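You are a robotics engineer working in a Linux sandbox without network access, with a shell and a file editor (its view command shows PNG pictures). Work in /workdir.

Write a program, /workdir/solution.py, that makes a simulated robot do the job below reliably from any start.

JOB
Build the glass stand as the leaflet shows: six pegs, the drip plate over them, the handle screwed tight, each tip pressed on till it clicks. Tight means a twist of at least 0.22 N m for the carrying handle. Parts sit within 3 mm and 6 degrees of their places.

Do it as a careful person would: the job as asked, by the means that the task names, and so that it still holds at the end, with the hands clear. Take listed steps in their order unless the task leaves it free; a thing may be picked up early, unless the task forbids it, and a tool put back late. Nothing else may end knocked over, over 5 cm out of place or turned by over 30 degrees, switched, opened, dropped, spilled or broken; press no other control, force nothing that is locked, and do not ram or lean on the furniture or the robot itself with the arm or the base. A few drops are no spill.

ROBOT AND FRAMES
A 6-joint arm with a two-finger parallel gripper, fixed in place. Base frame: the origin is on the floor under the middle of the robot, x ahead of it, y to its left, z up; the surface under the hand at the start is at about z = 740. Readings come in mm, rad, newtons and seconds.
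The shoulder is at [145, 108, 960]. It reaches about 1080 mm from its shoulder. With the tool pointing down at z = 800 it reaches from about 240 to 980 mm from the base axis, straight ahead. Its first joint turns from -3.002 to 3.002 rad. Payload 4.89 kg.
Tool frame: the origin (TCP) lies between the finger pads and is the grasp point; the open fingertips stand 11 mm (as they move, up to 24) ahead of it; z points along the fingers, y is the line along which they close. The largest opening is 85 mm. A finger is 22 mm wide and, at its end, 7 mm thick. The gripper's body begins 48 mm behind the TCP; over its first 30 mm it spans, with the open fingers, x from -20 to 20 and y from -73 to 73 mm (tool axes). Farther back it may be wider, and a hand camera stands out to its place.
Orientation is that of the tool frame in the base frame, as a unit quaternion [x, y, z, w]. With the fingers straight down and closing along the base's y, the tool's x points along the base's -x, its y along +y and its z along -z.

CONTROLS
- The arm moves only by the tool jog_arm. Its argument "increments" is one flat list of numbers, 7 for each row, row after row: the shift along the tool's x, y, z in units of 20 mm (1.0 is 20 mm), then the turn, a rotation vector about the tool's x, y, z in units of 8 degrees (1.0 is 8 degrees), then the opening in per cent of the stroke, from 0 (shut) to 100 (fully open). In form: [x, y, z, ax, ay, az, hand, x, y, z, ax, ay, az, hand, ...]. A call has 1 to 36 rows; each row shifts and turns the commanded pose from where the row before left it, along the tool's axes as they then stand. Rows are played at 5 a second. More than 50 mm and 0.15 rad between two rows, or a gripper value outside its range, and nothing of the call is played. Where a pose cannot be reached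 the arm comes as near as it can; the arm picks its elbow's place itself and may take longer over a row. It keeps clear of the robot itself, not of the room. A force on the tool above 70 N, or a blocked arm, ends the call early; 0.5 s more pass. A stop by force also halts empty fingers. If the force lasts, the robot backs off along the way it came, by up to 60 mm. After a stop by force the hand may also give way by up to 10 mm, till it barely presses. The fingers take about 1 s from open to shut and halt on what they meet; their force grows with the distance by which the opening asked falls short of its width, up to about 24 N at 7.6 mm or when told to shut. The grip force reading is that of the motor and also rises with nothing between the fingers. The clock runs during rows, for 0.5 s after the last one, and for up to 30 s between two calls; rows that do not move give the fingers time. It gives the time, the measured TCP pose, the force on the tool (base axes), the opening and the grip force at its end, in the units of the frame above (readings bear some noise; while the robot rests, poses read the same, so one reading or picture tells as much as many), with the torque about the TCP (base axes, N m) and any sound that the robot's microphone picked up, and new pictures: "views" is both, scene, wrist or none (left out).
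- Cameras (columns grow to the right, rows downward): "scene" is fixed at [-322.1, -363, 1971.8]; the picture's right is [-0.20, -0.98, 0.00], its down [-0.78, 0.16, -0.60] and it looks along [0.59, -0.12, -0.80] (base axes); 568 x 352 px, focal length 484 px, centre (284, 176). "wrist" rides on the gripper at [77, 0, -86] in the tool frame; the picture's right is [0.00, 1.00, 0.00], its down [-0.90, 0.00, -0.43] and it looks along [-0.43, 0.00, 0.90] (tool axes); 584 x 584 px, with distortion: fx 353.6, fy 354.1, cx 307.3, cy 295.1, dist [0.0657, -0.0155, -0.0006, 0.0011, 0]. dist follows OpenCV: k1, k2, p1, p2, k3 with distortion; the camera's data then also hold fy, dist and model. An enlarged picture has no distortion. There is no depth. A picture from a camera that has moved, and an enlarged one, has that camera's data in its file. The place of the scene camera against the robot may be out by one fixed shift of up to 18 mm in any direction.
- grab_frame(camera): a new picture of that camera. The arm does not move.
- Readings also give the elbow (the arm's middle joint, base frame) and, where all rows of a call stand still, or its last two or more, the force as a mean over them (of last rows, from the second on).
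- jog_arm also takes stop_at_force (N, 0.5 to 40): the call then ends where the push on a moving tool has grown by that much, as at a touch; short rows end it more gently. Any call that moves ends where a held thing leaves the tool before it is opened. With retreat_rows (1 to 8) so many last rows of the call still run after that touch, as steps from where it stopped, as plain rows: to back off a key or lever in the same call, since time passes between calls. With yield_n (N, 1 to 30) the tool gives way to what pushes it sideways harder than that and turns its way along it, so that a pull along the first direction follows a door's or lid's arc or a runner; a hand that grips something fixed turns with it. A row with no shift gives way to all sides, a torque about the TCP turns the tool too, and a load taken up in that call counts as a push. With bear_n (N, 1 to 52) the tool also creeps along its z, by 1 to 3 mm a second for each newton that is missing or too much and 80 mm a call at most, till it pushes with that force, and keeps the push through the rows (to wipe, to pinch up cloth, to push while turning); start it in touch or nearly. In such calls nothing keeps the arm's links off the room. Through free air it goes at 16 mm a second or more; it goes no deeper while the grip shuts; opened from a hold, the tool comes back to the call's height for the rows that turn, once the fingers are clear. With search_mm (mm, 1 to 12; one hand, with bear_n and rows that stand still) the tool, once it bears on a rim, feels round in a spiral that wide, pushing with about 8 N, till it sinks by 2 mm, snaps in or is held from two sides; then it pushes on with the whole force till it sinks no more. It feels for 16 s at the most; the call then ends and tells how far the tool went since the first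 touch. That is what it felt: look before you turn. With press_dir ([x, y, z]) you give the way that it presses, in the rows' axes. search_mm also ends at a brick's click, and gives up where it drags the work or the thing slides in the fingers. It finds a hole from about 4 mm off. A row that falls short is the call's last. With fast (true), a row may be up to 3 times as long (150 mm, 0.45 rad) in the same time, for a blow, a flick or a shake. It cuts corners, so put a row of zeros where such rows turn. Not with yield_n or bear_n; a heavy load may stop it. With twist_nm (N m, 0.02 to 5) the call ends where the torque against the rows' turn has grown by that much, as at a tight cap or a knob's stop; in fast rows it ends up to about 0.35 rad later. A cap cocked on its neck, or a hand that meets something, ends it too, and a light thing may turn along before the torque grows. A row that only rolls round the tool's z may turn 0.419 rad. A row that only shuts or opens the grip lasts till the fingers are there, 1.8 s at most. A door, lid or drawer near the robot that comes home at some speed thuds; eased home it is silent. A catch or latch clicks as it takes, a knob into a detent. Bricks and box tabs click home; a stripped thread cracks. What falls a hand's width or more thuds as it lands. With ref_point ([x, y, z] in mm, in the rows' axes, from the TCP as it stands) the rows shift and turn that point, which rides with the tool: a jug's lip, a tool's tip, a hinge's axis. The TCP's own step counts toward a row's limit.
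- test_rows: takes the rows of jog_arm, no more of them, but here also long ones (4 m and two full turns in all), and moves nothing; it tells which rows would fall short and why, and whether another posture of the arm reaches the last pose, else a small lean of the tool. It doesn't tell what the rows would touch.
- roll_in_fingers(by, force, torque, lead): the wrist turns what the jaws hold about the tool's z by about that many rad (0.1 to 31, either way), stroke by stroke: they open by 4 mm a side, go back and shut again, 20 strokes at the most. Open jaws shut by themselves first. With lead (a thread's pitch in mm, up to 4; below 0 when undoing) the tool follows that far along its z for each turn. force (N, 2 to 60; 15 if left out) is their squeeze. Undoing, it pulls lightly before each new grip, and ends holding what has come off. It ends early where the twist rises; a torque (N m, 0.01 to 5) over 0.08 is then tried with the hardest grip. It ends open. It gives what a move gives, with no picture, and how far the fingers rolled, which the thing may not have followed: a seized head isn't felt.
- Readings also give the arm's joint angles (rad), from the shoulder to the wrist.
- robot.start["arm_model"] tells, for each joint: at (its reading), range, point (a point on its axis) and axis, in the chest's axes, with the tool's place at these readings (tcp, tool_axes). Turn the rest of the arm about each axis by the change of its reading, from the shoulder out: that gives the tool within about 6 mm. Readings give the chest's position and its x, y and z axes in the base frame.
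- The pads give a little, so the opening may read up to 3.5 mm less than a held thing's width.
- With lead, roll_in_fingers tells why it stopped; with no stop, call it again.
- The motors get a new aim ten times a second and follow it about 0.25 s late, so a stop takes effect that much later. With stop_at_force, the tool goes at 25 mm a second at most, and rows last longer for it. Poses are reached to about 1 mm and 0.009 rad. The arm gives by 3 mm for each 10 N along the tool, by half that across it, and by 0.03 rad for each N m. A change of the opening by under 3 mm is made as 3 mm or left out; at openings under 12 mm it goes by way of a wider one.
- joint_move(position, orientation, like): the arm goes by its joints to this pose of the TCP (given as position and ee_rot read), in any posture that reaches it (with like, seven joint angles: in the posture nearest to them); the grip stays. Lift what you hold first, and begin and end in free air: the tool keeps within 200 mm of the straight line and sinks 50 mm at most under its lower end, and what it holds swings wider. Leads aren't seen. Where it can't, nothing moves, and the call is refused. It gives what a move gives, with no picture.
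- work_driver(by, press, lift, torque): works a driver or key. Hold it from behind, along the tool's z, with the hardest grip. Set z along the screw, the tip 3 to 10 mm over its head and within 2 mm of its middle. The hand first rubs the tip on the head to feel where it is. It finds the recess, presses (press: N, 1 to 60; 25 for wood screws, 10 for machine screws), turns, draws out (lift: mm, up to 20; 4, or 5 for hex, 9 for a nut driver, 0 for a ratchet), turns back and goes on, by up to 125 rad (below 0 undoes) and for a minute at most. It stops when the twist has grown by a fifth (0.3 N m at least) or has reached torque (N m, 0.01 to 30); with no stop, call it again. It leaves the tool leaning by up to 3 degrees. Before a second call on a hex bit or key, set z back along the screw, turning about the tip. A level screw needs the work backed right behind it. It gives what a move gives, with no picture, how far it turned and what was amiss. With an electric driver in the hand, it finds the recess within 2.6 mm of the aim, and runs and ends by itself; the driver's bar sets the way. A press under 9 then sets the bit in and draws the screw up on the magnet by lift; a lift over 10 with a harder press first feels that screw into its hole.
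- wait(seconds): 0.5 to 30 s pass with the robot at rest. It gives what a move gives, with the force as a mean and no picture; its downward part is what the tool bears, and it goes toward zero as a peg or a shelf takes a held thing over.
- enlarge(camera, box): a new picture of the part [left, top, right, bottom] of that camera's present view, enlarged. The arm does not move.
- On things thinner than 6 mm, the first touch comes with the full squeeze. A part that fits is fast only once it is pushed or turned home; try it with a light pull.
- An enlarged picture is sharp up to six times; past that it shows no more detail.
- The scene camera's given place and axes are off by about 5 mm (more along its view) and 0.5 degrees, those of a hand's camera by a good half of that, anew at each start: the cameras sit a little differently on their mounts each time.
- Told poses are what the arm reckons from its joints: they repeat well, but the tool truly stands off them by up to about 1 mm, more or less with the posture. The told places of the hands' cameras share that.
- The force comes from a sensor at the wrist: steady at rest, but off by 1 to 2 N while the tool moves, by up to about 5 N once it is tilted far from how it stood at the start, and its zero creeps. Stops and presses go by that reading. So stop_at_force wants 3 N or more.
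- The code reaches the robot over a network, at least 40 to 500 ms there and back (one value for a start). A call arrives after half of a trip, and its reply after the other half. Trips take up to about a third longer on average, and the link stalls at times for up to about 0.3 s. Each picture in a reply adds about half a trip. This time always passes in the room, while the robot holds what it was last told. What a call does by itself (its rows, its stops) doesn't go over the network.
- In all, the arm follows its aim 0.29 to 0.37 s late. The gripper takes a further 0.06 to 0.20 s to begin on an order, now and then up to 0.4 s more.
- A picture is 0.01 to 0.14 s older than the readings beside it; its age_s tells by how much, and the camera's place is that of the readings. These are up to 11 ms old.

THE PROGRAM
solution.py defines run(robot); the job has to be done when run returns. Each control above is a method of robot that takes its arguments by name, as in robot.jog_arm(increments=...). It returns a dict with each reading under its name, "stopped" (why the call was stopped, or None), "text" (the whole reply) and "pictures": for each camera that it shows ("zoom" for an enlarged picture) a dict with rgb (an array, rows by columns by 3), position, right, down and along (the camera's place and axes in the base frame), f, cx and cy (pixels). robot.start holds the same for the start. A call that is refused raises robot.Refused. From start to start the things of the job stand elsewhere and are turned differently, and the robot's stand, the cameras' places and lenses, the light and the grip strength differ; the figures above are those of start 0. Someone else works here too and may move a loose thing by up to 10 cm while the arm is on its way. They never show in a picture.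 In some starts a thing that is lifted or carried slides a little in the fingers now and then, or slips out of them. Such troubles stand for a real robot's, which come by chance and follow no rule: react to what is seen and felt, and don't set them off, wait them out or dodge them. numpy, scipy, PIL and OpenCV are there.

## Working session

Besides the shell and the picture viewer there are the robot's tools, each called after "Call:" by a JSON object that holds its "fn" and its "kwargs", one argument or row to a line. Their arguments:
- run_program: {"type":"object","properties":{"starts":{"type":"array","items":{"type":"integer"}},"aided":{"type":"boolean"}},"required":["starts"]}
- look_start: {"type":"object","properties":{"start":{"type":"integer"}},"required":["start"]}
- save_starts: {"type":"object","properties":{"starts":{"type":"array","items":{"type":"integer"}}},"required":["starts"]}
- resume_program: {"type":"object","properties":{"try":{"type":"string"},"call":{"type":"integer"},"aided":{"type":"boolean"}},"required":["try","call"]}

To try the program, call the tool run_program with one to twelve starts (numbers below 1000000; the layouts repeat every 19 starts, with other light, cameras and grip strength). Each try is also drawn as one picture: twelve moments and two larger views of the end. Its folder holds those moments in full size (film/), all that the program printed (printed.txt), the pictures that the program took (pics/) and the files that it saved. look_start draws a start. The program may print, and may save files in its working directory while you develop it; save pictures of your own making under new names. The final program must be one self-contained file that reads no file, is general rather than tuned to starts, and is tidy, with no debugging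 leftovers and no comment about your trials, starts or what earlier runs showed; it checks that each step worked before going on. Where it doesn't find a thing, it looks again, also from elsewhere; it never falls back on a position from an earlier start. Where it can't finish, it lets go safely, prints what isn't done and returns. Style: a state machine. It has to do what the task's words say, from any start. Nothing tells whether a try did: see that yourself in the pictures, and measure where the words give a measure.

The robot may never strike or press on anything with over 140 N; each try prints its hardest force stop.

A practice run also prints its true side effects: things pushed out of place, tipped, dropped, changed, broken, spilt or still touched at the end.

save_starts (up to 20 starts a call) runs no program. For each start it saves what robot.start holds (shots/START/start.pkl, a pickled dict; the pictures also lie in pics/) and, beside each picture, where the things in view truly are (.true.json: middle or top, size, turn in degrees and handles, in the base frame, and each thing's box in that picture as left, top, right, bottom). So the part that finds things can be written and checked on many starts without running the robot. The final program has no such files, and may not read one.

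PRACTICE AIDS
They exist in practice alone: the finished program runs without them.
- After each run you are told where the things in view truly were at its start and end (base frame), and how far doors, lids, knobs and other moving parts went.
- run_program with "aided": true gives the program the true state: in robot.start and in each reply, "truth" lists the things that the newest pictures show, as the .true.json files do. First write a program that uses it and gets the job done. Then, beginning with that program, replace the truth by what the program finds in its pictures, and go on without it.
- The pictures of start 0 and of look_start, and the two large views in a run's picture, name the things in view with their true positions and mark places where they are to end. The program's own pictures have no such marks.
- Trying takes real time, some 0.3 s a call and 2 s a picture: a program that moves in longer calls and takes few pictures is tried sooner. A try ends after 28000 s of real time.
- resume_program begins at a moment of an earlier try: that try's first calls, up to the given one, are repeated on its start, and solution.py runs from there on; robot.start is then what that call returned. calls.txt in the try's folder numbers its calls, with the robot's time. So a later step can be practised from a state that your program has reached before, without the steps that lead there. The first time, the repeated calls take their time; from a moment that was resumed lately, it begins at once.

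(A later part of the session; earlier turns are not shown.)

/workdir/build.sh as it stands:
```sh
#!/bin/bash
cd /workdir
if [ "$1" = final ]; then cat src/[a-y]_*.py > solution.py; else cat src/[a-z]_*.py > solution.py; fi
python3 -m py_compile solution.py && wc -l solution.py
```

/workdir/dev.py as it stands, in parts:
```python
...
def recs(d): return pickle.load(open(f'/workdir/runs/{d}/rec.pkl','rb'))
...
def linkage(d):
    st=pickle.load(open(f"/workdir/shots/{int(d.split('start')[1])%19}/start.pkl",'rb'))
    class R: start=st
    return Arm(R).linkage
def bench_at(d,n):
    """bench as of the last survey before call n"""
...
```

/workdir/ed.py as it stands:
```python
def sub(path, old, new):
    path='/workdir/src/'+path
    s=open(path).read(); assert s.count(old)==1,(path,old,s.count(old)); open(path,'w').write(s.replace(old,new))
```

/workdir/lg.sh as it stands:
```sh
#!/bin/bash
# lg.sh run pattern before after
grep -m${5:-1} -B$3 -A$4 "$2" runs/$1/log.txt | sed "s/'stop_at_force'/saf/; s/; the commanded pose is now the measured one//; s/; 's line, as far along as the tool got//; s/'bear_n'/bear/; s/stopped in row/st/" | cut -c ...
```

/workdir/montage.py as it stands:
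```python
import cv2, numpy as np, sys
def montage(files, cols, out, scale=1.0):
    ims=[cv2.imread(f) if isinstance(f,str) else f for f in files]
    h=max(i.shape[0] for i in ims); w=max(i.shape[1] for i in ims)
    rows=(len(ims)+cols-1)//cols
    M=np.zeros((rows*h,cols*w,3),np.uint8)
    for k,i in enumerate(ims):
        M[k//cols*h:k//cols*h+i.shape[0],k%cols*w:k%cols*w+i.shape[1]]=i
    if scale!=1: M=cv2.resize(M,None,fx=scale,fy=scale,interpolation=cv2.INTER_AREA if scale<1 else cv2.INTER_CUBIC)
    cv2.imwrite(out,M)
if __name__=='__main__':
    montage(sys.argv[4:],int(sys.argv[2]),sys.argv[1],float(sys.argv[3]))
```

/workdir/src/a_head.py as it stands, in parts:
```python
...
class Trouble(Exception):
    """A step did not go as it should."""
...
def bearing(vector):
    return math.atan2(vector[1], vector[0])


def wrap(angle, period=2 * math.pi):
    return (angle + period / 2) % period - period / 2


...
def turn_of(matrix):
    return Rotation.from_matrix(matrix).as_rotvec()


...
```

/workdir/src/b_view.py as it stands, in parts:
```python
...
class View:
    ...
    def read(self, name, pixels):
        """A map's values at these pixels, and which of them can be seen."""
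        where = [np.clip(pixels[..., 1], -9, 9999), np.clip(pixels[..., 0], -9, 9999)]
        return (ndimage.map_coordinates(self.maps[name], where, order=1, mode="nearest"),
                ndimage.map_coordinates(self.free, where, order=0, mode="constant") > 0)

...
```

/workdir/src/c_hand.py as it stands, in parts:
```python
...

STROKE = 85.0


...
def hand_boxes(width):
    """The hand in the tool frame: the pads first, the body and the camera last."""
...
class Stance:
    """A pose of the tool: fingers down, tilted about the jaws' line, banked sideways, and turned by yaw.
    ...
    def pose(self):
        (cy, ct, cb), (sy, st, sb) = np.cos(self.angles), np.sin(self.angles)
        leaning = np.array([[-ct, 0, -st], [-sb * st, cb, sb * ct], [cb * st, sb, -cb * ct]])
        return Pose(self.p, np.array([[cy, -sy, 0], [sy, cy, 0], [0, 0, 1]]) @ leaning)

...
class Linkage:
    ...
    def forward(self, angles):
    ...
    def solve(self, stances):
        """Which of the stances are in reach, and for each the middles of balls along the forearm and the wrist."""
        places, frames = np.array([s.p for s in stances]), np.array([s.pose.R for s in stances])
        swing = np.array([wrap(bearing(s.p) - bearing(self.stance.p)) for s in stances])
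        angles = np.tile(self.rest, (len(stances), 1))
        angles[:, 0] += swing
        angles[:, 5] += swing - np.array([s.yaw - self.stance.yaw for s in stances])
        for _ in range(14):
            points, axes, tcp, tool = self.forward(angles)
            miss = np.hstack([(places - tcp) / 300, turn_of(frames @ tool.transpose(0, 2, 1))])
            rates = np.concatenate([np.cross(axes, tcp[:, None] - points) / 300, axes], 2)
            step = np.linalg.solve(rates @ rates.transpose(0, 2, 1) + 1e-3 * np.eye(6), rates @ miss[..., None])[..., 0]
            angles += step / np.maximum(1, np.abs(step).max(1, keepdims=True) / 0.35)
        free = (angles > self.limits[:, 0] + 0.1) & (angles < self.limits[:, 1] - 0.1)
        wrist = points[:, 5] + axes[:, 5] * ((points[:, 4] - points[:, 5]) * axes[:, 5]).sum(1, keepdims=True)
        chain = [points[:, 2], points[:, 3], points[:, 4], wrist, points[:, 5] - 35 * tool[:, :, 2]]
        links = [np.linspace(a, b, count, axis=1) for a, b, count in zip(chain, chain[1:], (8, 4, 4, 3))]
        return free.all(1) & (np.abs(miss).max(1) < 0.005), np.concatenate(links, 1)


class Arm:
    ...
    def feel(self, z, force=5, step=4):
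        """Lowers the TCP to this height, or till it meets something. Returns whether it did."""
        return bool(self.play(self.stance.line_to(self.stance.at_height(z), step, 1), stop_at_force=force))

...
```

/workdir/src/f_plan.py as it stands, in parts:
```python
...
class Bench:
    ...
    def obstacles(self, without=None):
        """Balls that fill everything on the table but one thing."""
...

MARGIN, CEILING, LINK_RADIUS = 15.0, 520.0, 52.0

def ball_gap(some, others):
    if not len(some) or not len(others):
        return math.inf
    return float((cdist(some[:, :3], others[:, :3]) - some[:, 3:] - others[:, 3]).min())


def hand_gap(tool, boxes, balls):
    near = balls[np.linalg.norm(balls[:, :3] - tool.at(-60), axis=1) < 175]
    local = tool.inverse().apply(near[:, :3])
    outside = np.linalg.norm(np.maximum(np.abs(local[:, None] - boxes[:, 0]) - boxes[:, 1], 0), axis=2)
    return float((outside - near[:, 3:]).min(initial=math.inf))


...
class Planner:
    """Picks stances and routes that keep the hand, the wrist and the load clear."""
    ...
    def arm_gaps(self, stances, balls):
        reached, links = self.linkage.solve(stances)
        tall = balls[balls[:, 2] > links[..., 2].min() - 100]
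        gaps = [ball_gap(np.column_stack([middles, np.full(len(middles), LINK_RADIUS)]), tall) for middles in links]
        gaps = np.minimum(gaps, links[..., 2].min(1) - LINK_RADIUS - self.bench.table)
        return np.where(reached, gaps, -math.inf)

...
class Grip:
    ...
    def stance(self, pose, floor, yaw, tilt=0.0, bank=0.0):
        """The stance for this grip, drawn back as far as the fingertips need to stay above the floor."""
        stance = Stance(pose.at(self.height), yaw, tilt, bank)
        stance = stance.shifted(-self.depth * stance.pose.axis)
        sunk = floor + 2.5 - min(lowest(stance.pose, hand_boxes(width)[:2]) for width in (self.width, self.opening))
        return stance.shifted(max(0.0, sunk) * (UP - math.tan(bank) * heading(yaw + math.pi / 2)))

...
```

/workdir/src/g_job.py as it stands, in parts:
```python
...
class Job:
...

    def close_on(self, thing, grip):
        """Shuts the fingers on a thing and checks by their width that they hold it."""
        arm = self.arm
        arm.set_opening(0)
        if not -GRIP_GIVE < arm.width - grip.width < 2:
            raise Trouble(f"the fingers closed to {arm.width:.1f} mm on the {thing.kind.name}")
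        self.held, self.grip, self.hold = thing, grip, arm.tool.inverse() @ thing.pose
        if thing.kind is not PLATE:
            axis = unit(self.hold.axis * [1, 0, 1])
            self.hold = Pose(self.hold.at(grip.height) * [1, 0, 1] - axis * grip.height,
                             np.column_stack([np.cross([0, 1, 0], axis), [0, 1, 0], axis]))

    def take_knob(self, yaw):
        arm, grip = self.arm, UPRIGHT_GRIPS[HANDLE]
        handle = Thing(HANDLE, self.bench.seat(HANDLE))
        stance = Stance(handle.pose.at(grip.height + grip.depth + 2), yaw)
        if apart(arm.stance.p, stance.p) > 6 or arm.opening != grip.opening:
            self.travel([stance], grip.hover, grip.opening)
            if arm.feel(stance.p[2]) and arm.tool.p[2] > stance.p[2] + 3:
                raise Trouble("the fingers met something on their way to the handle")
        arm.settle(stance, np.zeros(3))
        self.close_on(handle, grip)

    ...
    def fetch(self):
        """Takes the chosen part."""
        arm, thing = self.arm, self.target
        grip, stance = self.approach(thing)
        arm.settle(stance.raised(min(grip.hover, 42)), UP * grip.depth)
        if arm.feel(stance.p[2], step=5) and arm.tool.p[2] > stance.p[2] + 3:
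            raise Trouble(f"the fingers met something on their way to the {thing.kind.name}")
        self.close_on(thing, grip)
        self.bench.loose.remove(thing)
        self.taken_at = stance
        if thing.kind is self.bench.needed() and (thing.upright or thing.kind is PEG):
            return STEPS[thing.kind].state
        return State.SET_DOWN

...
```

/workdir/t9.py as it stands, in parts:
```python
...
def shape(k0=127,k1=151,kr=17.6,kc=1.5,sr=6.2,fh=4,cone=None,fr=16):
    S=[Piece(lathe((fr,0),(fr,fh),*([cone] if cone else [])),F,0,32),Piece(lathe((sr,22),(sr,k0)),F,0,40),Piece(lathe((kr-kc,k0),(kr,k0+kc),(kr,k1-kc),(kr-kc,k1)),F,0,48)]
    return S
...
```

Call:
{"fn": "resume_program", "kwargs": {
  "try": "020_start122",
  "call": 184
}}

```text
start 122: the program ran to its end; ended at 384 s after 5 calls; force stops 1, the hardest at 203 N; side effects: pressed on drinks bench with the arm or base; picture: runs/021_start122/film.png
truly, at the start (base frame, mm): chrome peg middle [328.0, -518.0, 813.0], turned -135.0 degrees; chrome peg middle [292.0, -554.0, 813.0], turned -135.0 degrees; chrome peg middle [257.0, -589.0, 813.0], turned -135.0 degrees; chrome peg middle [363.0, -554.0, 813.0], turned -135.0 degrees; chrome peg middle [328.0, -589.0, 813.0], turned -135.0 degrees; chrome peg middle [292.0, -624.0, 813.0], turned -135.0 degrees; drip plate middle [610.0, -76.0, 752.0], turned -155.0 degrees; carrying handle middle [371.0, -207.0, 758.0], turned -1.0 degrees; peg tip middle [70.0, -588.0, 750.0], turned 72.0 degrees; peg tip middle [340.0, -683.0, 750.0], turned -137.0 degrees; peg tip middle [300.0, -288.0, 750.0], turned 171.0 degrees; peg tip middle [333.0, -446.0, 750.0], turned -72.0 degrees; peg tip middle [264.0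, -336.0, 750.0], turned 29.0 degrees; peg tip middle [293.0, -402.0, 750.0], turned 53.0 degrees
truly, at the end (base frame, mm): chrome peg middle [521.0, -296.0, 813.0], turned -135.0 degrees; chrome peg middle [545.0, -382.0, 813.0], turned -135.0 degrees; chrome peg middle [481.0, -446.0, 813.0], turned -135.0 degrees; chrome peg middle [434.0, -272.0, 813.0], turned -136.0 degrees; chrome peg middle [371.0, -336.0, 813.0], turned -137.0 degrees; chrome peg middle [395.0, -423.0, 813.0], turned -135.0 degrees; drip plate middle [458.0, -359.0, 778.0], turned -135.0 degrees; carrying handle middle [578.0, -349.0, 757.0], turned -170.0 degrees; peg tip middle [70.0, -588.0, 750.0], turned 72.0 degrees; peg tip middle [340.0, -683.0, 750.0], turned -137.0 degrees; peg tip middle [300.0, -288.0, 750.0], turned 171.0 degrees; peg tip middle [333.0, -446.0, 750.0], turned -72.0 degrees; peg tip middle [264.0, -336.0, 750.0], turned 29.0 degrees; peg tip middle [293.0, -402.0, 750.0], turned 53.0 degrees; leaflet middle [661.0, -586.0, 873.0], turned -137.0 degrees; glass stand base middle [458.0, -359.0, 771.0], turned -135.0 degrees
s: [[1.0, 0.0, 0.0], [0.0, 1.0, 0.0], [0.0, 0.0, 1.0]]
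stopped in row 8: the force on the tool changed by as much as was asked; the commanded pose now lies on the row's line, as far along as the tool got
{'at': [-0.37053, 0.10071, 0.0, 1.62525, 1.72369, 1.5701, -0.37018], 'range': [[-2.96706, 2.96706], [-1.65806, 1.95477], [0.0, 0.0], [0.03491, 2.86234], [-1.15192, 4.76475], [-2.96706, 2.96706], [-3.05433, 3.05433]], 'point': [[60.0, 0.0, 0.0], [110.0, 128.6, 0.0], [110.0, 128.6, 0.0], [102.4, -8.9, 422.8], [463.4, -149.2, 362.3], [509.4, -30.8, 362.3], [602.4, -66.9, 262.1]], 'axis': [[0.0, 0.0, 1.0], [0.3621, 0.9321, 0.0], [0.0, 0.0, 0.0], [0.3621, 0.9321, 0.0], [-0.3621, -0.9321, 0.0], [-0.9321, 0.3621, 0.0022], [-0.0018, 0.0014, -1.0]], 'slides': [False, False, False, False, False, False, False], 'tcp': [602.2, -66.7, 120.0], 'tool_axes': [[-1.0, 0.0003, 0.0018], [0.0003, 1.0, 0.0014], [-0.0018, 0.0014, -1.0]]}
every row is in reach
every row is in reach
clock: 377.9
position: [491.1, -196.1, 840.8]
ee_rot: [-0.439, 0.605, -0.49, -0.448]
contact_force: [66.0, -82.9, 114.0]
mean force: [6.81, -6.33, 0.58]
wrist_torque: [9.67, 4.97, -0.77]
grip_width: 4.8
gripper_force: 0.0
joint angles: [-0.211, 0.993, 0.0, 2.101, 3.735, 2.986, -2.033]
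elbow: [409.0, -67.0, 1192.1]
joints allow a turn about the tool's z of: [4.887, -1.222]
the forearm leant on something, up to 724 N
chest position: [-15.5, 7.2, 959.9]
chest axes: [[0.9998, 0.0009, 0.0177], [-0.0008, 1.0, -0.0082], [-0.0177, 0.0081, 0.9998]]
hardest press of base, trunk or arm so far: 719 N
stops so far: 1, the hardest at 203 N
stopped in row 1: the force on the tool passed its limit at 203 N (the readings are from after the stop); the commanded pose is now the measured one
clock: 382.2
position: [661.8, -402.6, 873.0]
ee_rot: [-0.249, 0.701, -0.573, -0.345]
contact_force: [116.7, -134.8, -37.3]
mean force: [15.04, -18.51, 9.14]
wrist_torque: [-6.91, -3.82, -7.61]
grip_width: 35.5
gripper_force: 0.0
joint angles: [-0.454, 1.169, 0.002, 1.356, 3.688, 2.868, -2.059]
elbow: [414.9, -165.0, 1125.9]
joints allow a turn about the tool's z of: [2.269, -1.047]
the forearm leant on something, up to 780 N
chest position: [-0.9, 1.1, 960.0]
chest axes: [[1.0, 0.0, 0.0012], [0.0, 1.0, -0.0011], [-0.0012, 0.0011, 1.0]]
hardest press of base, trunk or arm so far: 719 N
stops so far: 2, the hardest at 203 N
stopped in row 1: the arm was blocked (forearm on something outside); the commanded pose is now the measured one
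```

```bash
cd /workdir && head -16 runs/021_start122/printed.txt; ls runs/021_start122/pics
```

```text
clock: 373.8
position: [468.1, -125.3, 828.5]
ee_rot: [0.582, -0.579, 0.404, 0.403]
contact_force: [-0.3, -1.4, 6.3]
wrist_torque: [0.94, -0.08, -0.14]
grip_width: 13.6
gripper_force: 27.8
joint angles: [-0.08, 0.71, 0.0, 2.372, 3.307, 2.775, -1.81]
elbow: [337.1, -14.8, 1281.9]
joints allow a turn about the tool's z of: [4.712, -1.222]
chest position: [-0.1, 0.1, 960.1]
chest axes: [[1.0, 0.0, 0.0], [0.0, 1.0, 0.0], [0.0, 0.0, 1.0]]
stopped in row 8: the force on the tool changed by as much as was asked; the commanded pose now lies on the row's line, as far along as the tool got
{'at': [-0.37053, 0.10071, 0.0, 1.62525, 1.72369, 1.5701, -0.37018], 'range': [[-2.96706, 2.96706], [-1.65806, 1.95477], [0.0, 0.0], [0.03491, 2.86234], [-1.15192, 4.76475], [-2.96706, 2.96706], [-3.05433, 3.05433]], 'point': [[60.0, 0.0, 0.0], [110.0, 128.6, 0.0], [110.0, 128.6, 0.0], [102.4, -8.9, 422.8], [463.4, -149.2, 362.3], [509.4, -30.8, 362.3], [602.4, -66.9, 262.1]], 'axis': [[0.0, 0.0, 1.0], [0.3621, 0.9321, 0.0], [0.0, 0.0, 0.0], [0.3621, 0.9321, 0.0], [-0.3621, -0.9321, 0.0], [-0.9321, 0.3621, 0.0022], [-0.0018, 0.0014, -1.0]], 'slides': [False, False, False, False, False, False, False], 'tcp': [602.2, -66.7, 120.0], 'tool_axes': [[-1.0, 0.0003, 0.0018], [0.0003, 1.0, 0.0014], [-0.0018, 0.0014, -1.0]]}
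every row is in reach
every row is in reach
224_scene.json
224_scene.png
225_scene.json
225_scene.png
226_scene.json
226_scene.png
```

```bash
cd /workdir && cat > solution.py <<'P'
import numpy as np, pickle
from scipy.spatial.transform import Rotation as Rot
def run(robot):
    s = robot.start
    def show(tag, o):
        skip = ('clock','ee_rot','contact_force','wrist_torque','gripper_force','chest','mean force','joints allow')
        print(tag, ' | '.join(l for l in o['text'].split('\n') if not l.startswith(skip))[:330]); return o
    R = Rot.from_quat(s['ee_rot']).as_matrix()
    up = R.T @ [0,0,1.]
    show('zero shut', robot.jog_arm(increments=[0,0,0,0,0,0,0]*2))
    show('up', robot.jog_arm(increments=[*map(float,up*1.5),0,0,0,0]*8))
    show('zero shut', robot.jog_arm(increments=[0,0,0,0,0,0,0]*2))
    show('open 30', robot.jog_arm(increments=[0,0,0,0,0,0,30]*2))
    show('open 70', robot.jog_arm(increments=[0,0,0,0,0,0,70]*2))
P
```

```text
(no output)
```

Call:
{"fn": "resume_program", "kwargs": {
  "try": "020_start122",
  "call": 184
}}

```text
start 122: the program ran to its end; ended at 383 s after 5 calls; force stops 1, the hardest at 219 N; side effects: none; picture: runs/022_start122/film.png
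truly, at the start (base frame, mm): chrome peg middle [328.0, -518.0, 813.0], turned -135.0 degrees; chrome peg middle [292.0, -554.0, 813.0], turned -135.0 degrees; chrome peg middle [257.0, -589.0, 813.0], turned -135.0 degrees; chrome peg middle [363.0, -554.0, 813.0], turned -135.0 degrees; chrome peg middle [328.0, -589.0, 813.0], turned -135.0 degrees; chrome peg middle [292.0, -624.0, 813.0], turned -135.0 degrees; drip plate middle [610.0, -76.0, 752.0], turned -155.0 degrees; carrying handle middle [371.0, -207.0, 758.0], turned -1.0 degrees; peg tip middle [70.0, -588.0, 750.0], turned 72.0 degrees; peg tip middle [340.0, -683.0, 750.0], turned -137.0 degrees; peg tip middle [300.0, -288.0, 750.0], turned 171.0 degrees; peg tip middle [333.0, -446.0, 750.0], turned -72.0 degrees; peg tip middle [264.0, -336.0, 750.0], turned 29.0 degrees; peg tip middle [293.0, -402.0, 750.0], turned 53.0 degrees
truly, at the end (base frame, mm): chrome peg middle [522.0, -295.0, 813.0], turned -134.0 degrees; chrome peg middle [545.0, -382.0, 813.0], turned -135.0 degrees; chrome peg middle [481.0, -446.0, 813.0], turned -135.0 degrees; chrome peg middle [435.0, -272.0, 813.0], turned -135.0 degrees; chrome peg middle [371.0, -336.0, 813.0], turned -135.0 degrees; chrome peg middle [395.0, -423.0, 813.0], turned -135.0 degrees; drip plate middle [457.0, -359.0, 778.0], turned -135.0 degrees; carrying handle middle [532.0, -235.0, 758.0], turned 43.0 degrees; peg tip middle [70.0, -588.0, 750.0], turned 72.0 degrees; peg tip middle [340.0, -683.0, 750.0], turned -137.0 degrees; peg tip middle [300.0, -288.0, 750.0], turned 171.0 degrees; peg tip middle [333.0, -446.0, 750.0], turned -72.0 degrees; peg tip middle [264.0, -336.0, 750.0], turned 29.0 degrees; peg tip middle [293.0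, -402.0, 750.0], turned 53.0 degrees; glass stand base middle [458.0, -359.0, 771.0], turned -135.0 degrees
zero shut position: [468.1, -125.3, 828.5] | grip_width: 13.6 | joint angles: [-0.08, 0.71, 0.0, 2.372, 3.307, 2.775, -1.81] | elbow: [337.1, -14.8, 1281.9]
up position: [468.2, -126.0, 1068.5] | grip_width: 13.6 | joint angles: [-0.084, 0.0, 0.0, 2.264, 2.468, 2.77, -1.792] | elbow: [60.9, 7.0, 1384.9]
zero shut position: [468.3, -125.9, 1068.5] | grip_width: 13.6 | joint angles: [-0.082, 0.0, 0.0, 2.264, 2.47, 2.772, -1.792] | elbow: [60.9, 7.0, 1384.9]
open 30 position: [468.3, -125.9, 1068.3] | grip_width: 25.7 | joint angles: [-0.084, 0.0, 0.0, 2.265, 2.47, 2.77, -1.794] | elbow: [60.9, 7.0, 1384.9]
open 70 position: [476.4, -152.0, 1022.0] | grip_width: 34.9 | joint angles: [-0.129, 0.213, 0.0, 2.325, 2.909, 2.843, -2.011] | elbow: [150.1, -4.9, 1375.1] | heard: thud, thud | stops so far: 1, the hardest at 219 N | stopped in row 1: the force on the tool passed its limit at 219 N (the readings are from after the stop); the commande
```

```bash
cd /workdir && ./build.sh >/dev/null && cat dev.py | head -60; ls shots | head -30
```

```text
import sys,glob,pickle,json,math,os,time
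import numpy as np, cv2
from montage import montage
np.set_printoptions(suppress=True,precision=2,linewidth=200)
for f in sorted(glob.glob('/workdir/src/[a-y]_*.py')): exec(compile(open(f).read(),f,'exec'))
RUNS=sorted(glob.glob('/workdir/runs/01[01]_start*'))
def raw(d,n): return pickle.load(open(f'{d}/{n}.pkl','rb'))
def lv(d,n,mount=None,w=85):
    r=raw(d,n); tool=Pose(r['p'],r['R'])
    hid=[tool.apply(b) for b in hand_cover(w)] if 'hand_cover' in globals() and 'dist' in r['pic'] else []
    v=View(r['pic'],mount,hid); v.rgb=r['pic']['rgb']; v.tool=tool; v.truth=r['truth']; return v
def th(v,name): return [t for t in v.truth if t['name']==name]
def draw(v,pose,pieces,size=300,pad=12,free=False):
    pts=np.vstack([s for _,_,s,_ in outline(v,pose,pieces)]); lo=pts.min(0)-pad; hi=pts.max(0)+pad; c=(lo+hi)/2; h=(hi-lo).max()/2; k=size/(2*h)
    M=np.array([[k,0,size/2-k*c[0]],[0,k,size/2-k*c[1]]])
    src=v.rgb[...,::-1].copy()
    if free: src[v.free==0,2]=160
    im=cv2.warpAffine(src,M,(size,size),flags=cv2.INTER_CUBIC)
    for p in pts: cv2.circle(im,tuple(np.rint((p-c)*k+size/2).astype(int)),1,(0,0,255),-1)
    return im
def resid(v,pose,pieces,span=2):
    out=[]
    for piece,local,spots,normals in outline(v,pose,pieces):
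        o,s,seen=find_edges(v,piece,spots,normals,span); k=seen&(s>0.03)
        depth=np.linalg.norm(pose.apply(local)-v.camera.p,axis=1)
        out.append((o*depth/v.focal[0])[k])
    return out
def scene(d):
    st=pickle.load(open(f'{d}/start.pkl','rb')); v=View(st['pictures']['scene']); v.rgb=st['pictures']['scene']['rgb']; v.truth=st.get('truth'); return v
def show(m,lo=0,hi=1):
    im=np.clip((np.nan_to_num(m.astype(float),nan=lo)-lo)/(hi-lo)*255,0,255).astype(np.uint8); im=cv2.cvtColor(im,cv2.COLOR_GRAY2BGR); im[np.isnan(m.astype(float))]=(90,0,0); return im[::-1].copy()
from PIL import Image
def recs(d): return pickle.load(open(f'/workdir/runs/{d}/rec.pkl','rb'))
def picfile(d,n):
    fs=sorted((f for f in glob.glob(f'/workdir/runs/{d}/pics/*.png') if not os.path.basename(f).startswith('000')),key=lambda f:int(os.path.basename(f).split('_')[0]))
    ns=[r['n'] for r in recs(d)]; return fs[len(fs)-len(ns)+ns.index(n)]
def rv(d,n,mount=None):
    r=next(r for r in recs(d) if r['n']==n); pic=dict(r['pic']); pic['rgb']=np.array(Image.open(picfile(d,n)).convert('RGB'))
    tool=Pose(r['p'],r['R']); v=View(pic,r['mount'] if mount is None else mount,[tool.apply(b) for b in hand_cover(r['w'])]) if r['cam']=='wrist' else View(pic)
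    v.rgb=pic['rgb']; v.tool=tool; v.truth=r['truth']; v.rec=r; return v
def linkage(d):
    st=pickle.load(open(f"/workdir/shots/{int(d.split('start')[1])%19}/start.pkl",'rb'))
    class R: start=st
    return Arm(R).linkage
def bench_at(d,n):
    """bench as of the last survey before call n"""
    import re
    txt=open(f'/workdir/runs/{d}/log.txt').read(); m=re.search(r'table ([\d.]+) base \[(.*?)\]',txt)
    b=Bench(); b.table=float(m.group(1)); p=np.array(m.group(2).split(),float)
    cal=[rv(d,r['n']) for r in recs(d) if r['state']=='calibrate']
    b.base=find_wheel(cal[:1],Grid(p,200,3),b.table,BASE); b.base.p=p
    groups=[];prev=None
    for r in recs(d):
        if r['n']>n: break
        if r['state']=='survey':
            if prev!='survey' or len(groups[-1])>=4 and r['n']-groups[-1][-1]>4: groups.append([])
            groups[-1].append(r['n'])
        prev=r['state']
    for g in (groups[:1]+groups[1:][-1:]):
        vs=[rv(d,k) for k in g]; b.inspect(vs); b.chart(vs, len(vs) > 4)
0
1
10
11
12
13
14
15
16
17
18
2
3
4
5
6
7
8
9
```

```bash
cd /workdir && cat > t50.py <<'P'
from dev import *
import re
def joints(L, stances):
    places, frames = np.array([s.p for s in stances]), np.array([s.pose.R for s in stances])
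    swing = np.array([wrap(bearing(s.p) - bearing(L.stance.p)) for s in stances])
    angles = np.tile(L.rest, (len(stances), 1)); angles[:, 0] += swing
    angles[:, 5] += swing - np.array([s.yaw - L.stance.yaw for s in stances])
    for _ in range(14):
        points, axes, tcp, tool = L.forward(angles)
        miss = np.hstack([(places - tcp) / 300, turn_of(frames @ tool.transpose(0, 2, 1))])
        rates = np.concatenate([np.cross(axes, tcp[:, None] - points) / 300, axes], 2)
        step = np.linalg.solve(rates @ rates.transpose(0, 2, 1) + 1e-3 * np.eye(6), rates @ miss[..., None])[..., 0]
        angles += step / np.maximum(1, np.abs(step).max(1, keepdims=True) / 0.35)
    return angles
def st_of(p,R):
    y=math.atan2(-R[0,1],R[1,1]); y=bearing(p)+wrap(y-bearing(p))
    return Stance(p,y,math.atan2(R[2,0],-R[2,2]),math.asin(R[2,1]))
if __name__=='__main__':
  for d in sorted(glob.glob('runs/01[2-9]_*')+glob.glob('runs/020_*')):
    d=d.split('/')[1]
    try: R=recs(d)
    except Exception: continue
    L=linkage(d); S=[st_of(r['p'],r['R']) for r in R if r['cam']=='wrist']
    if not S: continue
    A=joints(L,S); ok,links=L.solve(S)
    def gaps(w): return np.array([hand_gap(s.pose,hand_boxes(w),np.column_stack([l[:10],np.full(10,LINK_RADIUS)])) for s,l in zip(S,links)])
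    g=gaps(85); i=np.argmax(np.abs(A[:,4]-1.571)); k=g.argmin()
    print(d,'j5',A[i,4].round(2),'tilt',round(S[i].tilt,2),'rel',round(wrap(S[i].yaw-bearing(S[i].p)),2),'r',round(np.hypot(*S[i].p[:2])),'gap',g.min().round(),A[k].round(2), gaps(34).min().round(),gaps(14).min().round())
P
python3 t50.py
```

```text
012_start19 j5 1.94 tilt 1.04 rel 2.6 r 737 gap inf [-1.04  0.31  1.31  1.63  1.57 -0.28] inf inf
012_start21 j5 1.3 tilt -0.97 rel -0.1 r 582 gap inf [-0.93  0.45  1.12  1.57  1.57 -0.25] inf inf
013_start39 j5 1.07 tilt -1.13 rel 0.02 r 606 gap inf [-0.95  0.37  1.24  1.6   1.57 -0.26] inf inf
013_start41 j5 1.58 tilt 0.01 rel 1.03 r 771 gap inf [-0.93  0.5   1.05  1.55  1.57 -0.25] inf inf
013_start42 j5 0.35 tilt -1.24 rel 0.59 r 561 gap inf [-1.03  0.43  1.15  1.58  1.57 -0.26] inf inf
013_start43 j5 1.58 tilt 0.01 rel 1.01 r 650 gap inf [-0.93  0.45  1.13  1.57  1.57 -0.25] inf inf
013_start44 j5 1.22 tilt 1.05 rel -3.14 r 676 gap inf [-1.1   0.5   1.06  1.55  1.57 -0.26] inf inf
013_start45 j5 1.13 tilt -1.0 rel -0.06 r 520 gap inf [-0.94  0.32  1.3   1.63  1.57 -0.26] inf inf
013_start46 j5 2.33 tilt 1.23 rel 2.36 r 479 gap 10.0 [-0.23  0.83  2.56  4.48  2.33 -2.8 ] 10.0 10.0
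013_start47 j5 0.61 tilt -1.09 rel 0.38 r 542 gap inf [-0.86  0.31  1.32  1.63  1.57 -0.27] inf inf
014_start48 j5 0.83 tilt -1.0 rel 0.35 r 629 gap inf [-0.94  0.49  1.06  1.55  1.57 -0.24] inf inf
014_start49 j5 1.19 tilt 0.52 rel -1.24 r 677 gap inf [-0.77  0.29  1.35  1.64  1.57 -0.27] inf inf
014_start50 j5 1.44 tilt 0.52 rel -0.67 r 556 gap inf [-0.97  0.16  1.51  1.66  1.57 -0.3 ] inf inf
014_start51 j5 1.58 tilt -0.01 rel -2.67 r 552 gap inf [-0.95  0.2   1.45  1.65  1.57 -0.3 ] inf inf
014_start52 j5 1.49 tilt 0.52 rel -0.87 r 763 gap inf [-0.88  0.32  1.3   1.63  1.57 -0.27] inf inf
014_start53 j5 1.34 tilt 0.35 rel -1.18 r 574 gap inf [-0.9   0.44  1.14  1.58  1.58 -0.25] inf inf
014_start54 j5 2.04 tilt -0.97 rel -0.68 r 545 gap inf [-0.86  0.32  1.31  1.63  1.57 -0.26] inf inf
014_start55 j5 2.2 tilt 1.05 rel 2.33 r 550 gap inf [-0.87  0.43  1.15  1.59  1.57 -0.25] inf inf
014_start56 j5 1.06 tilt 0.52 rel -2.0 r 564 gap inf [-1.05  0.22  1.44  1.66  1.57 -0.29] inf inf
014_start62 j5 0.73 tilt -1.09 rel 0.42 r 676 gap inf [-0.95  0.43  1.15  1.58  1.57 -0.25] inf inf
014_start63 j5 1.2 tilt 1.05 rel -3.13 r 674 gap inf [-1.07  0.45  1.12  1.58  1.57 -0.26] inf inf
014_start64 j5 2.16 tilt -1.01 rel -0.75 r 553 gap inf [-0.95  0.3   1.33  1.63  1.57 -0.27] inf inf
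016_start48 j5 1.56 tilt -0.01 rel 0.98 r 688 gap inf [-0.94  0.49  1.06  1.55  1.57 -0.24] inf inf
016_start50 j5 1.58 tilt 0.0 rel 1.57 r 602 gap inf [-0.97  0.16  1.51  1.67  1.57 -0.3 ] inf inf
016_start56 j5 1.58 tilt 0.0 rel 1.57 r 598 gap inf [-1.05  0.22  1.44  1.65  1.57 -0.29] inf inf
017_start68 j5 2.22 tilt 1.06 rel 2.37 r 565 gap inf [-0.78  0.33  1.29  1.62  1.57 -0.26] inf inf
017_start69 j5 1.44 tilt 0.53 rel -0.69 r 542 gap inf [-0.96  0.16  1.5   1.66  1.57 -0.3 ] inf inf
017_start70 j5 1.58 tilt 0.01 rel 1.32 r 648 gap inf [-0.99  0.16  1.51  1.67  1.57 -0.3 ] inf inf
017_start71 j5 1.31 tilt 0.52 rel -0.86 r 759 gap inf [-0.84  0.32  1.3   1.62  1.57 -0.26] inf inf
017_start72 j5 1.06 tilt 0.52 rel -1.14 r 582 gap inf [-0.93  0.49  1.06  1.55  1.57 -0.25] inf inf
017_start73 j5 2.11 tilt -1.09 rel -0.68 r 544 gap inf [-0.86  0.29  1.34  1.64  1.57 -0.27] inf inf
017_start74 j5 2.2 tilt 1.04 rel 2.32 r 549 gap inf [-0.87  0.42  1.16  1.58  1.57 -0.25] inf inf
017_start83 j5 2.01 tilt -0.95 rel -0.65 r 574 gap inf [-0.95  0.27  1.37  1.64  1.57 -0.28] inf inf
018_start57 j5 1.56 tilt -0.01 rel 0.56 r 757 gap inf [-0.99  0.3   1.33  1.63  1.57 -0.28] inf inf
018_start58 j5 1.59 tilt 0.02 rel 1.01 r 599 gap inf [-0.92  0.35  1.27  1.62  1.57 -0.26] inf inf
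018_start59 j5 1.58 tilt 0.01 rel 1.57 r 702 gap inf [-0.94  0.45  1.12  1.57  1.57 -0.25] inf inf
018_start60 j5 1.58 tilt 0.01 rel 1.57 r 701 gap inf [-0.95  0.43  1.15  1.58  1.57 -0.26] inf inf
019_start57 j5 1.49 tilt -0.52 rel -0.11 r 749 gap inf [-0.99  0.3   1.33  1.63  1.57 -0.28] inf inf
019_start58 j5 2.16 tilt 0.52 rel 1.13 r 842 gap inf [-0.92  0.35  1.27  1.62  1.57 -0.26] inf inf
019_start59 j5 1.58 tilt 0.01 rel 1.57 r 704 gap inf [-0.94  0.46  1.11  1.57  1.57 -0.25] inf inf
019_start60 j5 2.14 tilt 0.52 rel 1.32 r 914 gap inf [-0.95  0.43  1.15  1.58  1.57 -0.26] inf inf
020_start114 j5 1.96 tilt 1.08 rel 2.59 r 736 gap inf [-1.03  0.34  1.28  1.62  1.57 -0.27] inf inf
020_start115 j5 0.91 tilt -1.08 rel 0.19 r 623 gap inf [-0.92  0.33  1.29  1.62  1.57 -0.27] inf inf
020_start116 j5 0.75 tilt -0.96 rel 0.43 r 586 gap inf [-0.92  0.49  1.06  1.55  1.57 -0.25] inf inf
020_start117 j5 2.06 tilt -1.22 rel -0.59 r 800 gap inf [-0.96  0.42  1.17  1.59  1.57 -0.25] inf inf
020_start118 j5 0.5 tilt -1.18 rel 0.53 r 611 gap inf [-1.03  0.38  1.22  1.6   1.57 -0.26] inf inf
020_start119 j5 0.79 tilt -1.03 rel 0.42 r 677 gap inf [-0.93  0.52  1.02  1.54  1.57 -0.24] inf inf
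020_start120 j5 1.22 tilt 1.06 rel -3.14 r 675 gap inf [-1.1   0.46  1.11  1.57  1.57 -0.26] inf inf
020_start121 j5 2.0 tilt -0.95 rel -0.65 r 577 gap inf [-0.96  0.35  1.27  1.62  1.57 -0.26] inf inf
020_start122 j5 2.77 tilt 1.21 rel 1.83 r 485 gap -7.0 [-0.08  0.55  2.39  3.13  2.77 -1.78] -2.0 0.0
020_start123 j5 0.51 tilt -1.09 rel 0.92 r 543 gap inf [-0.87  0.3   1.33  1.64  1.57 -0.27] inf inf
```

```bash
cd /workdir && python3 - <<'P'
from ed import sub
sub('c_hand.py','''        """Which of the stances are in reach, and for each the middles of balls along the forearm and the wrist."""''',
'''        """Which of the stances are in easy reach, and for each the balls that fill the forearm and the wrist."""''')
sub('c_hand.py','''        free = (angles > self.limits[:, 0] + 0.1) & (angles < self.limits[:, 1] - 0.1)
''','''        free = (angles > self.limits[:, 0] + 0.1) & (angles < self.limits[:, 1] - 0.1)
        bent = np.abs(np.sin(angles[:, 4])) > 0.65
''')
sub('c_hand.py','''        links = [np.linspace(a, b, count, axis=1) for a, b, count in zip(chain, chain[1:], (8, 4, 4, 3))]
        return free.all(1) & (np.abs(miss).max(1) < 0.005), np.concatenate(links, 1)
''','''        middles = np.hstack([np.linspace(a, b, count, axis=1) for a, b, count in zip(chain, chain[1:], (12, 4, 4, 3))])
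        balls = np.dstack([middles, np.full(middles.shape[:2], LINK_RADIUS)])
        return free.all(1) & bent & (np.abs(miss).max(1) < 0.005), balls
''')
sub('c_hand.py','STROKE = 85.0\n','STROKE, LINK_RADIUS = 85.0, 52.0\n')
sub('f_plan.py','MARGIN, CEILING, LINK_RADIUS = 15.0, 520.0, 52.0','MARGIN, CEILING = 15.0, 520.0')
sub('f_plan.py','''tool.at(-60), axis=1) < 175]''','''tool.at(-60), axis=1) < 170 + balls[:, 3]]''')
sub('f_plan.py','''        reached, links = self.linkage.solve(stances)
        tall = balls[balls[:, 2] > links[..., 2].min() - 100]
        gaps = [ball_gap(np.column_stack([middles, np.full(len(middles), LINK_RADIUS)]), tall) for middles in links]
''','''        """For each stance, the room between the arm's links and the balls, the table or the open hand."""
        reached, links = self.linkage.solve(stances)
        tall, hand = balls[balls[:, 2] > links[..., 2].min() - 100], hand_boxes(STROKE)
        gaps = [min(ball_gap(arm, tall), hand_gap(stance.pose, hand, arm[:15]) - MARGIN)
                for stance, arm in zip(stances, links)]
''')
P
cat > t51.py <<'P'
from t50 import *
d='020_start115'; L=linkage(d); b=bench_at(d,173)
r=next(r for r in recs(d) if r['n']==174); s=st_of(r['p'],r['R']); print(s)
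h=[t for t in b.loose if t.kind is HANDLE][0]
balls=b.obstacles(h)
for z in (812,800,788,780,772):
    t=replace(s,p=np.array([321.5,-475,z])); boxes=hand_boxes(34)
    print(z,[round(hand_gap(t.pose,boxes[i:i+1],balls),1) for i in range(len(boxes))], Planner(L,b).arm_gaps([t],balls), 'own',round(hand_gap(t.pose,boxes,h.balls),1))
S=[Stance(np.array([600,-300,900.]),y) for y in np.linspace(-3,3,7)]
ok,links=L.solve(S); print([round(hand_gap(s.pose,hand_boxes(85),l[:15])) for s,l in zip(S,links)])
v=rv(d,174); cv2.imwrite('v1.png',v.rgb[...,::-1])
P
python3 t51.py; W=220 ./lg.sh 020_start115 "== fetch #192" 0 12
```

```text
Stance(p=array([ 319.5, -472.5,  880.4]), yaw=-0.1413623926201062, tilt=0.5173379169121365, bank=0.001953356871011893)
812 [95.8, 84.1, 92.5, 95.0, 88.5, 91.0, 82.3, 85.1, 84.0, 85.2, 92.5, 89.8, 78.6, 152.5] [6.08] own 25.0
800 [92.4, 78.8, 87.0, 89.6, 82.6, 83.6, 75.6, 76.6, 75.7, 75.1, 82.8, 78.5, 66.8, 143.4] [6.08] own 15.4
788 [90.4, 74.9, 82.9, 84.8, 77.4, 77.2, 69.8, 69.1, 68.4, 65.6, 73.8, 67.4, 55.0, 134.7] [6.08] own 9.5
780 [90.0, 73.1, 80.9, 81.4, 74.7, 73.6, 65.9, 64.7, 64.3, 59.6, 68.3, 60.1, 47.3, 129.2] [6.08] own 8.6
772 [88.7, 72.1, 79.7, 78.7, 72.8, 70.3, 62.6, 61.0, 60.4, 54.1, 63.2, 53.1, 39.7, 123.9] [6.08] own 8.5
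[56, 59, 53, 54, 58, 52, 61]
```

```bash
cd /workdir && python3 - <<'P'
from ed import sub
sub('f_plan.py','''        gaps = [min(ball_gap(arm, tall), hand_gap(stance.pose, hand, arm[:15]) - MARGIN)
                for stance, arm in zip(stances, links)]
''','''        gaps = [min(ball_gap(arm, tall), hand_gap(stance.pose, hand, arm[:15])) for stance, arm in zip(stances, links)]
''')
sub('g_job.py','''    def close_on(self, thing, grip):
        """Shuts the fingers on a thing and checks by their width that they hold it."""
        arm = self.arm
''','''    def reach_round(self, thing, stance):
        """Lowers the open fingers round a thing. The force reading is rough, so it takes two stops to give up."""
        for _ in range(2):
            if not self.arm.feel(stance.p[2], step=5) or self.arm.tool.p[2] < stance.p[2] + 3:
                return
        raise Trouble(f"the fingers met something on their way to the {thing.kind.name}")

    def close_on(self, thing, grip):
        """Shuts the fingers on a thing and checks by their width that they hold it."""
        arm = self.arm
''')
sub('g_job.py','''            if arm.feel(stance.p[2]) and arm.tool.p[2] > stance.p[2] + 3:
                raise Trouble("the fingers met something on their way to the handle")
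''','''            self.reach_round(handle, stance)
''')
sub('g_job.py','''        if arm.feel(stance.p[2], step=5) and arm.tool.p[2] > stance.p[2] + 3:
            raise Trouble(f"the fingers met something on their way to the {thing.kind.name}")
''','''        self.reach_round(thing, stance)
''')
P
cat > t52.py <<'P'
import glob,re,numpy as np
for d in sorted(glob.glob('runs/01[2-7]_*')+glob.glob('runs/02[0-9]_*')+glob.glob('runs/0[3-9]*')):
    try: txt=open(d+'/log.txt').read()
    except Exception: continue
    st='';out=[]
    for l in txt.split('\n'):
        if l.startswith('=='): st=l.split()[1]
        m=re.match(r'  fit (peg|tip|drip plate|handle) q([\d.]+) d\[(.*?)\]',l)
        if m and st.startswith('set_'):
            v=np.array(m.group(3).split(),float)
            if np.linalg.norm(v)>2.5: out.append(f"{st}:{v.round(1)}")
        if 'TROUBLE' in l: out.append(l[10:70])
        if 'thud' in l: out.append('thud')
    if out: print(d[5:],'; '.join(out)[:400])
P
python3 t52.py; W=200 ./lg.sh 020_start122 "TROUBLE fetch the fingers closed" 14 3
```

```text
012_start19 set_down:[ 0.5  0.2 -2.7]
012_start21 set_down:[ 0.4 -0.8  2.5]
013_start39 set_down:[-2.9  5.6  3.1];  fetch there is no clear way;  fetch there is no clear way;  fetch there is no clear way;  fetch there is no clear way;  fetch there is no clear way;  fetch there is no clear way;  fetch there is no clear way;  fetch there is no clear way;  fetch there is no clear way;  fetch there is no clear way;  fetch there is no clear way;  fetch there is no clear way;  fetch there 
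013_start41  fetch there is no clear way;  fetch there is no clear way;  fetch there is no clear way;  fetch there is no clear way;  fetch there is no clear way;  fetch there is no clear way;  fetch there is no clear way;  fetch there is no clear way;  fetch there is no clear way;  fetch there is no clear way;  fetch there is no clear way;  fetch there is no clear way;  fetch there is no clear way;  fetch the
013_start42 set_peg:[0.8 0.3 2.6];  fetch there is no clear way;  fetch there is no clear way;  fetch there is no clear way;  fetch there is no clear way;  fetch there is no clear way;  fetch there is no clear way;  fetch there is no clear way
013_start43  fetch there is no room to take the handle;  fetch there is no room to take the handle;  fetch there is no room to take the handle;  fetch there is no room to take the handle;  fetch there is no room to take the handle;  fetch there is no room to take the handle;  fetch there is no room to take the handle;  fetch there is no room to take the handle;  fetch there is no room to take the handle;  fet
013_start44  fetch there is no clear way;  fetch there is no clear way;  fetch there is no clear way;  fetch there is no clear way;  fetch there is no clear way;  fetch there is no clear way;  fetch there is no clear way;  fetch there is no clear way;  fetch there is no clear way;  fetch there is no clear way;  fetch there is no clear way;  fetch there is no clear way;  fetch there is no clear way;  fetch the
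013_start45 set_down:[-0.3 -0.7  3. ];  set_down the handle did not come down on the table; set_down:[-3.4  0.8  3.9];  set_down the handle did not come down on the table; set_down:[-3.5  1.1  4.9];  set_down the handle did not come down on the table; set_down:[-0.9 -0.3  3.1];  set_down the handle did not come down on the table; set_down:[-1.  -0.2  3.1];  set_down the handle did not come down on the table; 
013_start46  fetch the fingers closed to 20.0 mm on the tip;  fetch the tip is no longer where it was seen
013_start47 set_down:[-3.  2.  4.];  set_down the handle did not come down on the table; set_down:[-4.2  2.2  3.3];  set_down the handle did not come down on the table;  set_down the arm did not get where it was sent (stopped in ; set_down:[-1.2  0.1  4.2];  set_down the handle did not come down on the table;  set_down the handle is not seen in the fingers as it was ta; set_down:[-2.4  1.4  4.6];  set_down th
014_start49  fetch the fingers closed to 0.0 mm on the handle; set_down:[-0.3  0.6  4.3]
014_start50 set_down:[0.9 6.6 5.5]
014_start52 set_down:[-3.6  2.2  5.2]
014_start53  fetch the peg is no longer where it was seen;  set_down there is no clear way;  set_down there is no clear way;  set_down there is no clear way;  set_down there is no clear way;  set_down there is no clear way;  set_down there is no clear way; thud;  recover the arm did not get where it was sent (stopped in r; thud;  fetch there is no room to take the handle;  fetch there is no room to take the h
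014_start54 set_down:[-1.8  0.5  3.1];  press_tip the tip did not click;  recover the arm did not get where it was sent (out of reach;  press_tip the tip did not click;  recover the arm did not get where it was sent (out of reach;  press_tip the tip did not click;  recover the arm did not get where it was sent (out of reach
014_start55 set_down:[ 0.2 -2.  -2. ]
014_start56 set_down:[-6.2  3.   5.3]
014_start62 set_down:[ 3.3 -0.2  2.5]
014_start64  fetch the peg is no longer where it was seen;  fetch the peg is no longer where it was seen;  fetch the peg is no longer where it was seen;  fetch the peg is no longer where it was seen; set_down:[-3.3  6.2 -0.9];  fetch there is no room to take the tip;  fetch there is no room to take the tip;  fetch there is no room to take the tip;  fetch there is no room to take the tip;  fetch there is no ro
016_start48 thud
016_start50  fetch the tip is no longer where it was seen
016_start56 thud
017_start69 set_down:[1.  5.6 4.4]; set_down:[-0.1 -4.6 -2. ]; set_down:[-0.   4.4  1.1];  set_down the handle does not keep still in the fingers; set_down:[1.5 5.6 3. ]
017_start71 set_down:[-7.3  3.8  5.9]
017_start72 set_peg:[ 0.5 -0.1 -3.2]; set_down:[0.2 0.2 3.7]
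017_start73 set_down:[-2.5  4.3  3.8]; set_down:[-1.4  3.6  1.3]
017_start74 set_down:[ 0.1 -1.7 -1.9]
017_start83 set_down:[-1.5  2.2 -0.1]
020_start114 set_down:[ 1.3 -2.3 -1.2]
020_start115  fetch the fingers met something on their way to the handle
020_start117 set_down:[-0.  -1.5  2.1]
020_start118 set_down:[-3.   0.4  2.9]
020_start120 set_down:[ 2.8 -1.5 -1.6]
020_start121 set_down:[-1.7  1.1  2.4]
020_start122  fetch there is no clear way;  recover the arm did not get where it was sent (stopped in r; set_down:[-4.4 -0.3  2.6];  fetch the fingers closed to 0.0 mm on the tip
020_start123 set_down:[-3.2 -2.4  3.4]
  fit tip q0.69 d[-1.19  0.24  0.  ] tool[10.15  9.32 64.09] ax[-654.6  -755.97] 
  fit tip q0.62 d[-0.52  0.96  0.  ] tool[12.09  3.56 64.08] ax[-967.68 -252.16] 
  fit tip q0.54 d[ 0.26 -0.69  0.  ] tool[11.63 -4.57 64.08] ax[-811.4   584.47] 
  fit tip q0.65 d[0.65 0.56 0.  ] tool[ 5.86 -8.51 64.11] ax[-456.41  889.77] 
  fit tip q0.60 d[0.98 0.17 0.  ] tool[ -0.52 -10.    64.14] ax[150.58 988.6 ] 
  fit tip q0.65 d[1.25 0.57 0.  ] tool[-6.74 -6.92 64.16] ax[711.91 702.26] 
  fit tip q0.69 d[0.53 1.31 0.  ] tool[-9.67 -0.09 64.18] ax[993.5  113.74] 
  fit tip q0.65 d[-3.6  -0.36  0.  ] tool[-4.5   8.02 64.16] ax[ 782.61 -622.51] 
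  fit tip q0.58 d[1.31 0.09 0.  ] tool[-3.7   9.46 64.16] ax[ 451.98 -892.02] 
  fit tip q0.50 d[0.89 0.42 0.  ] tool[ 2.78 10.97 64.13] ax[-140.91 -990.02] 
  #344 [760.9] 2r g52  p[261.9, -334.9, 808.3] F[-0.1, 0.3, 0.5] Tz0.04 w44.0 j6 -2.159 hardest press of base, trunk or arm so far: 929 N ; stops so far: 4, the hardest at 231 N
  #345 [762.2] 2r g52  p[262.4, -335.9, 808.2] F[0.6, 0.6, 0.9] Tz0.04 w44.0 j6 -2.159 hardest press of base, trunk or arm so far: 929 N ; stops so far: 4, the hardest at 231 N
  #346 [765.0] 9r g52 {saf: 5} p[262.3, -336.1, 765.9] F[-0.1, 0.2, 0.5] Tz0.04 w44.0 j6 -2.159 hardest press of base, trunk or arm so far: 929 N ; stops so far: 4, the hardest at 231 N
  #347 [767.0] 2r g0  p[262.3, -335.9, 765.9] F[0.2, -0.1, 0.8] Tz0.03 w0.0 j6 -2.166 hardest press of base, trunk or arm so far: 929 N ; stops so far: 4, the hardest at 231 N
!! TROUBLE fetch the fingers closed to 0.0 mm on the tip
== recover #347 [767.0] 
  #348 [768.8] 2r g21  p[262.3, -335.9, 765.9] F[0.2, 0.0, 0.8] Tz0.03 w18.0 j6 -2.166 hardest press of base, trunk or arm so far: 929 N ; stops so far: 4, the hardest at 231 N
  #349 [772.4] 13r g21  p[263.9, -335.9, 1098.7] F[0.7, 0.6, -0.3] Tz0.04 w18.0 j6 -2.162 hardest press of base, trunk or arm so far: 929 N ; stops so far: 4, the hardest at 231 N
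```

```bash
cd /workdir && ./build.sh
```

```text
1695 solution.py
```

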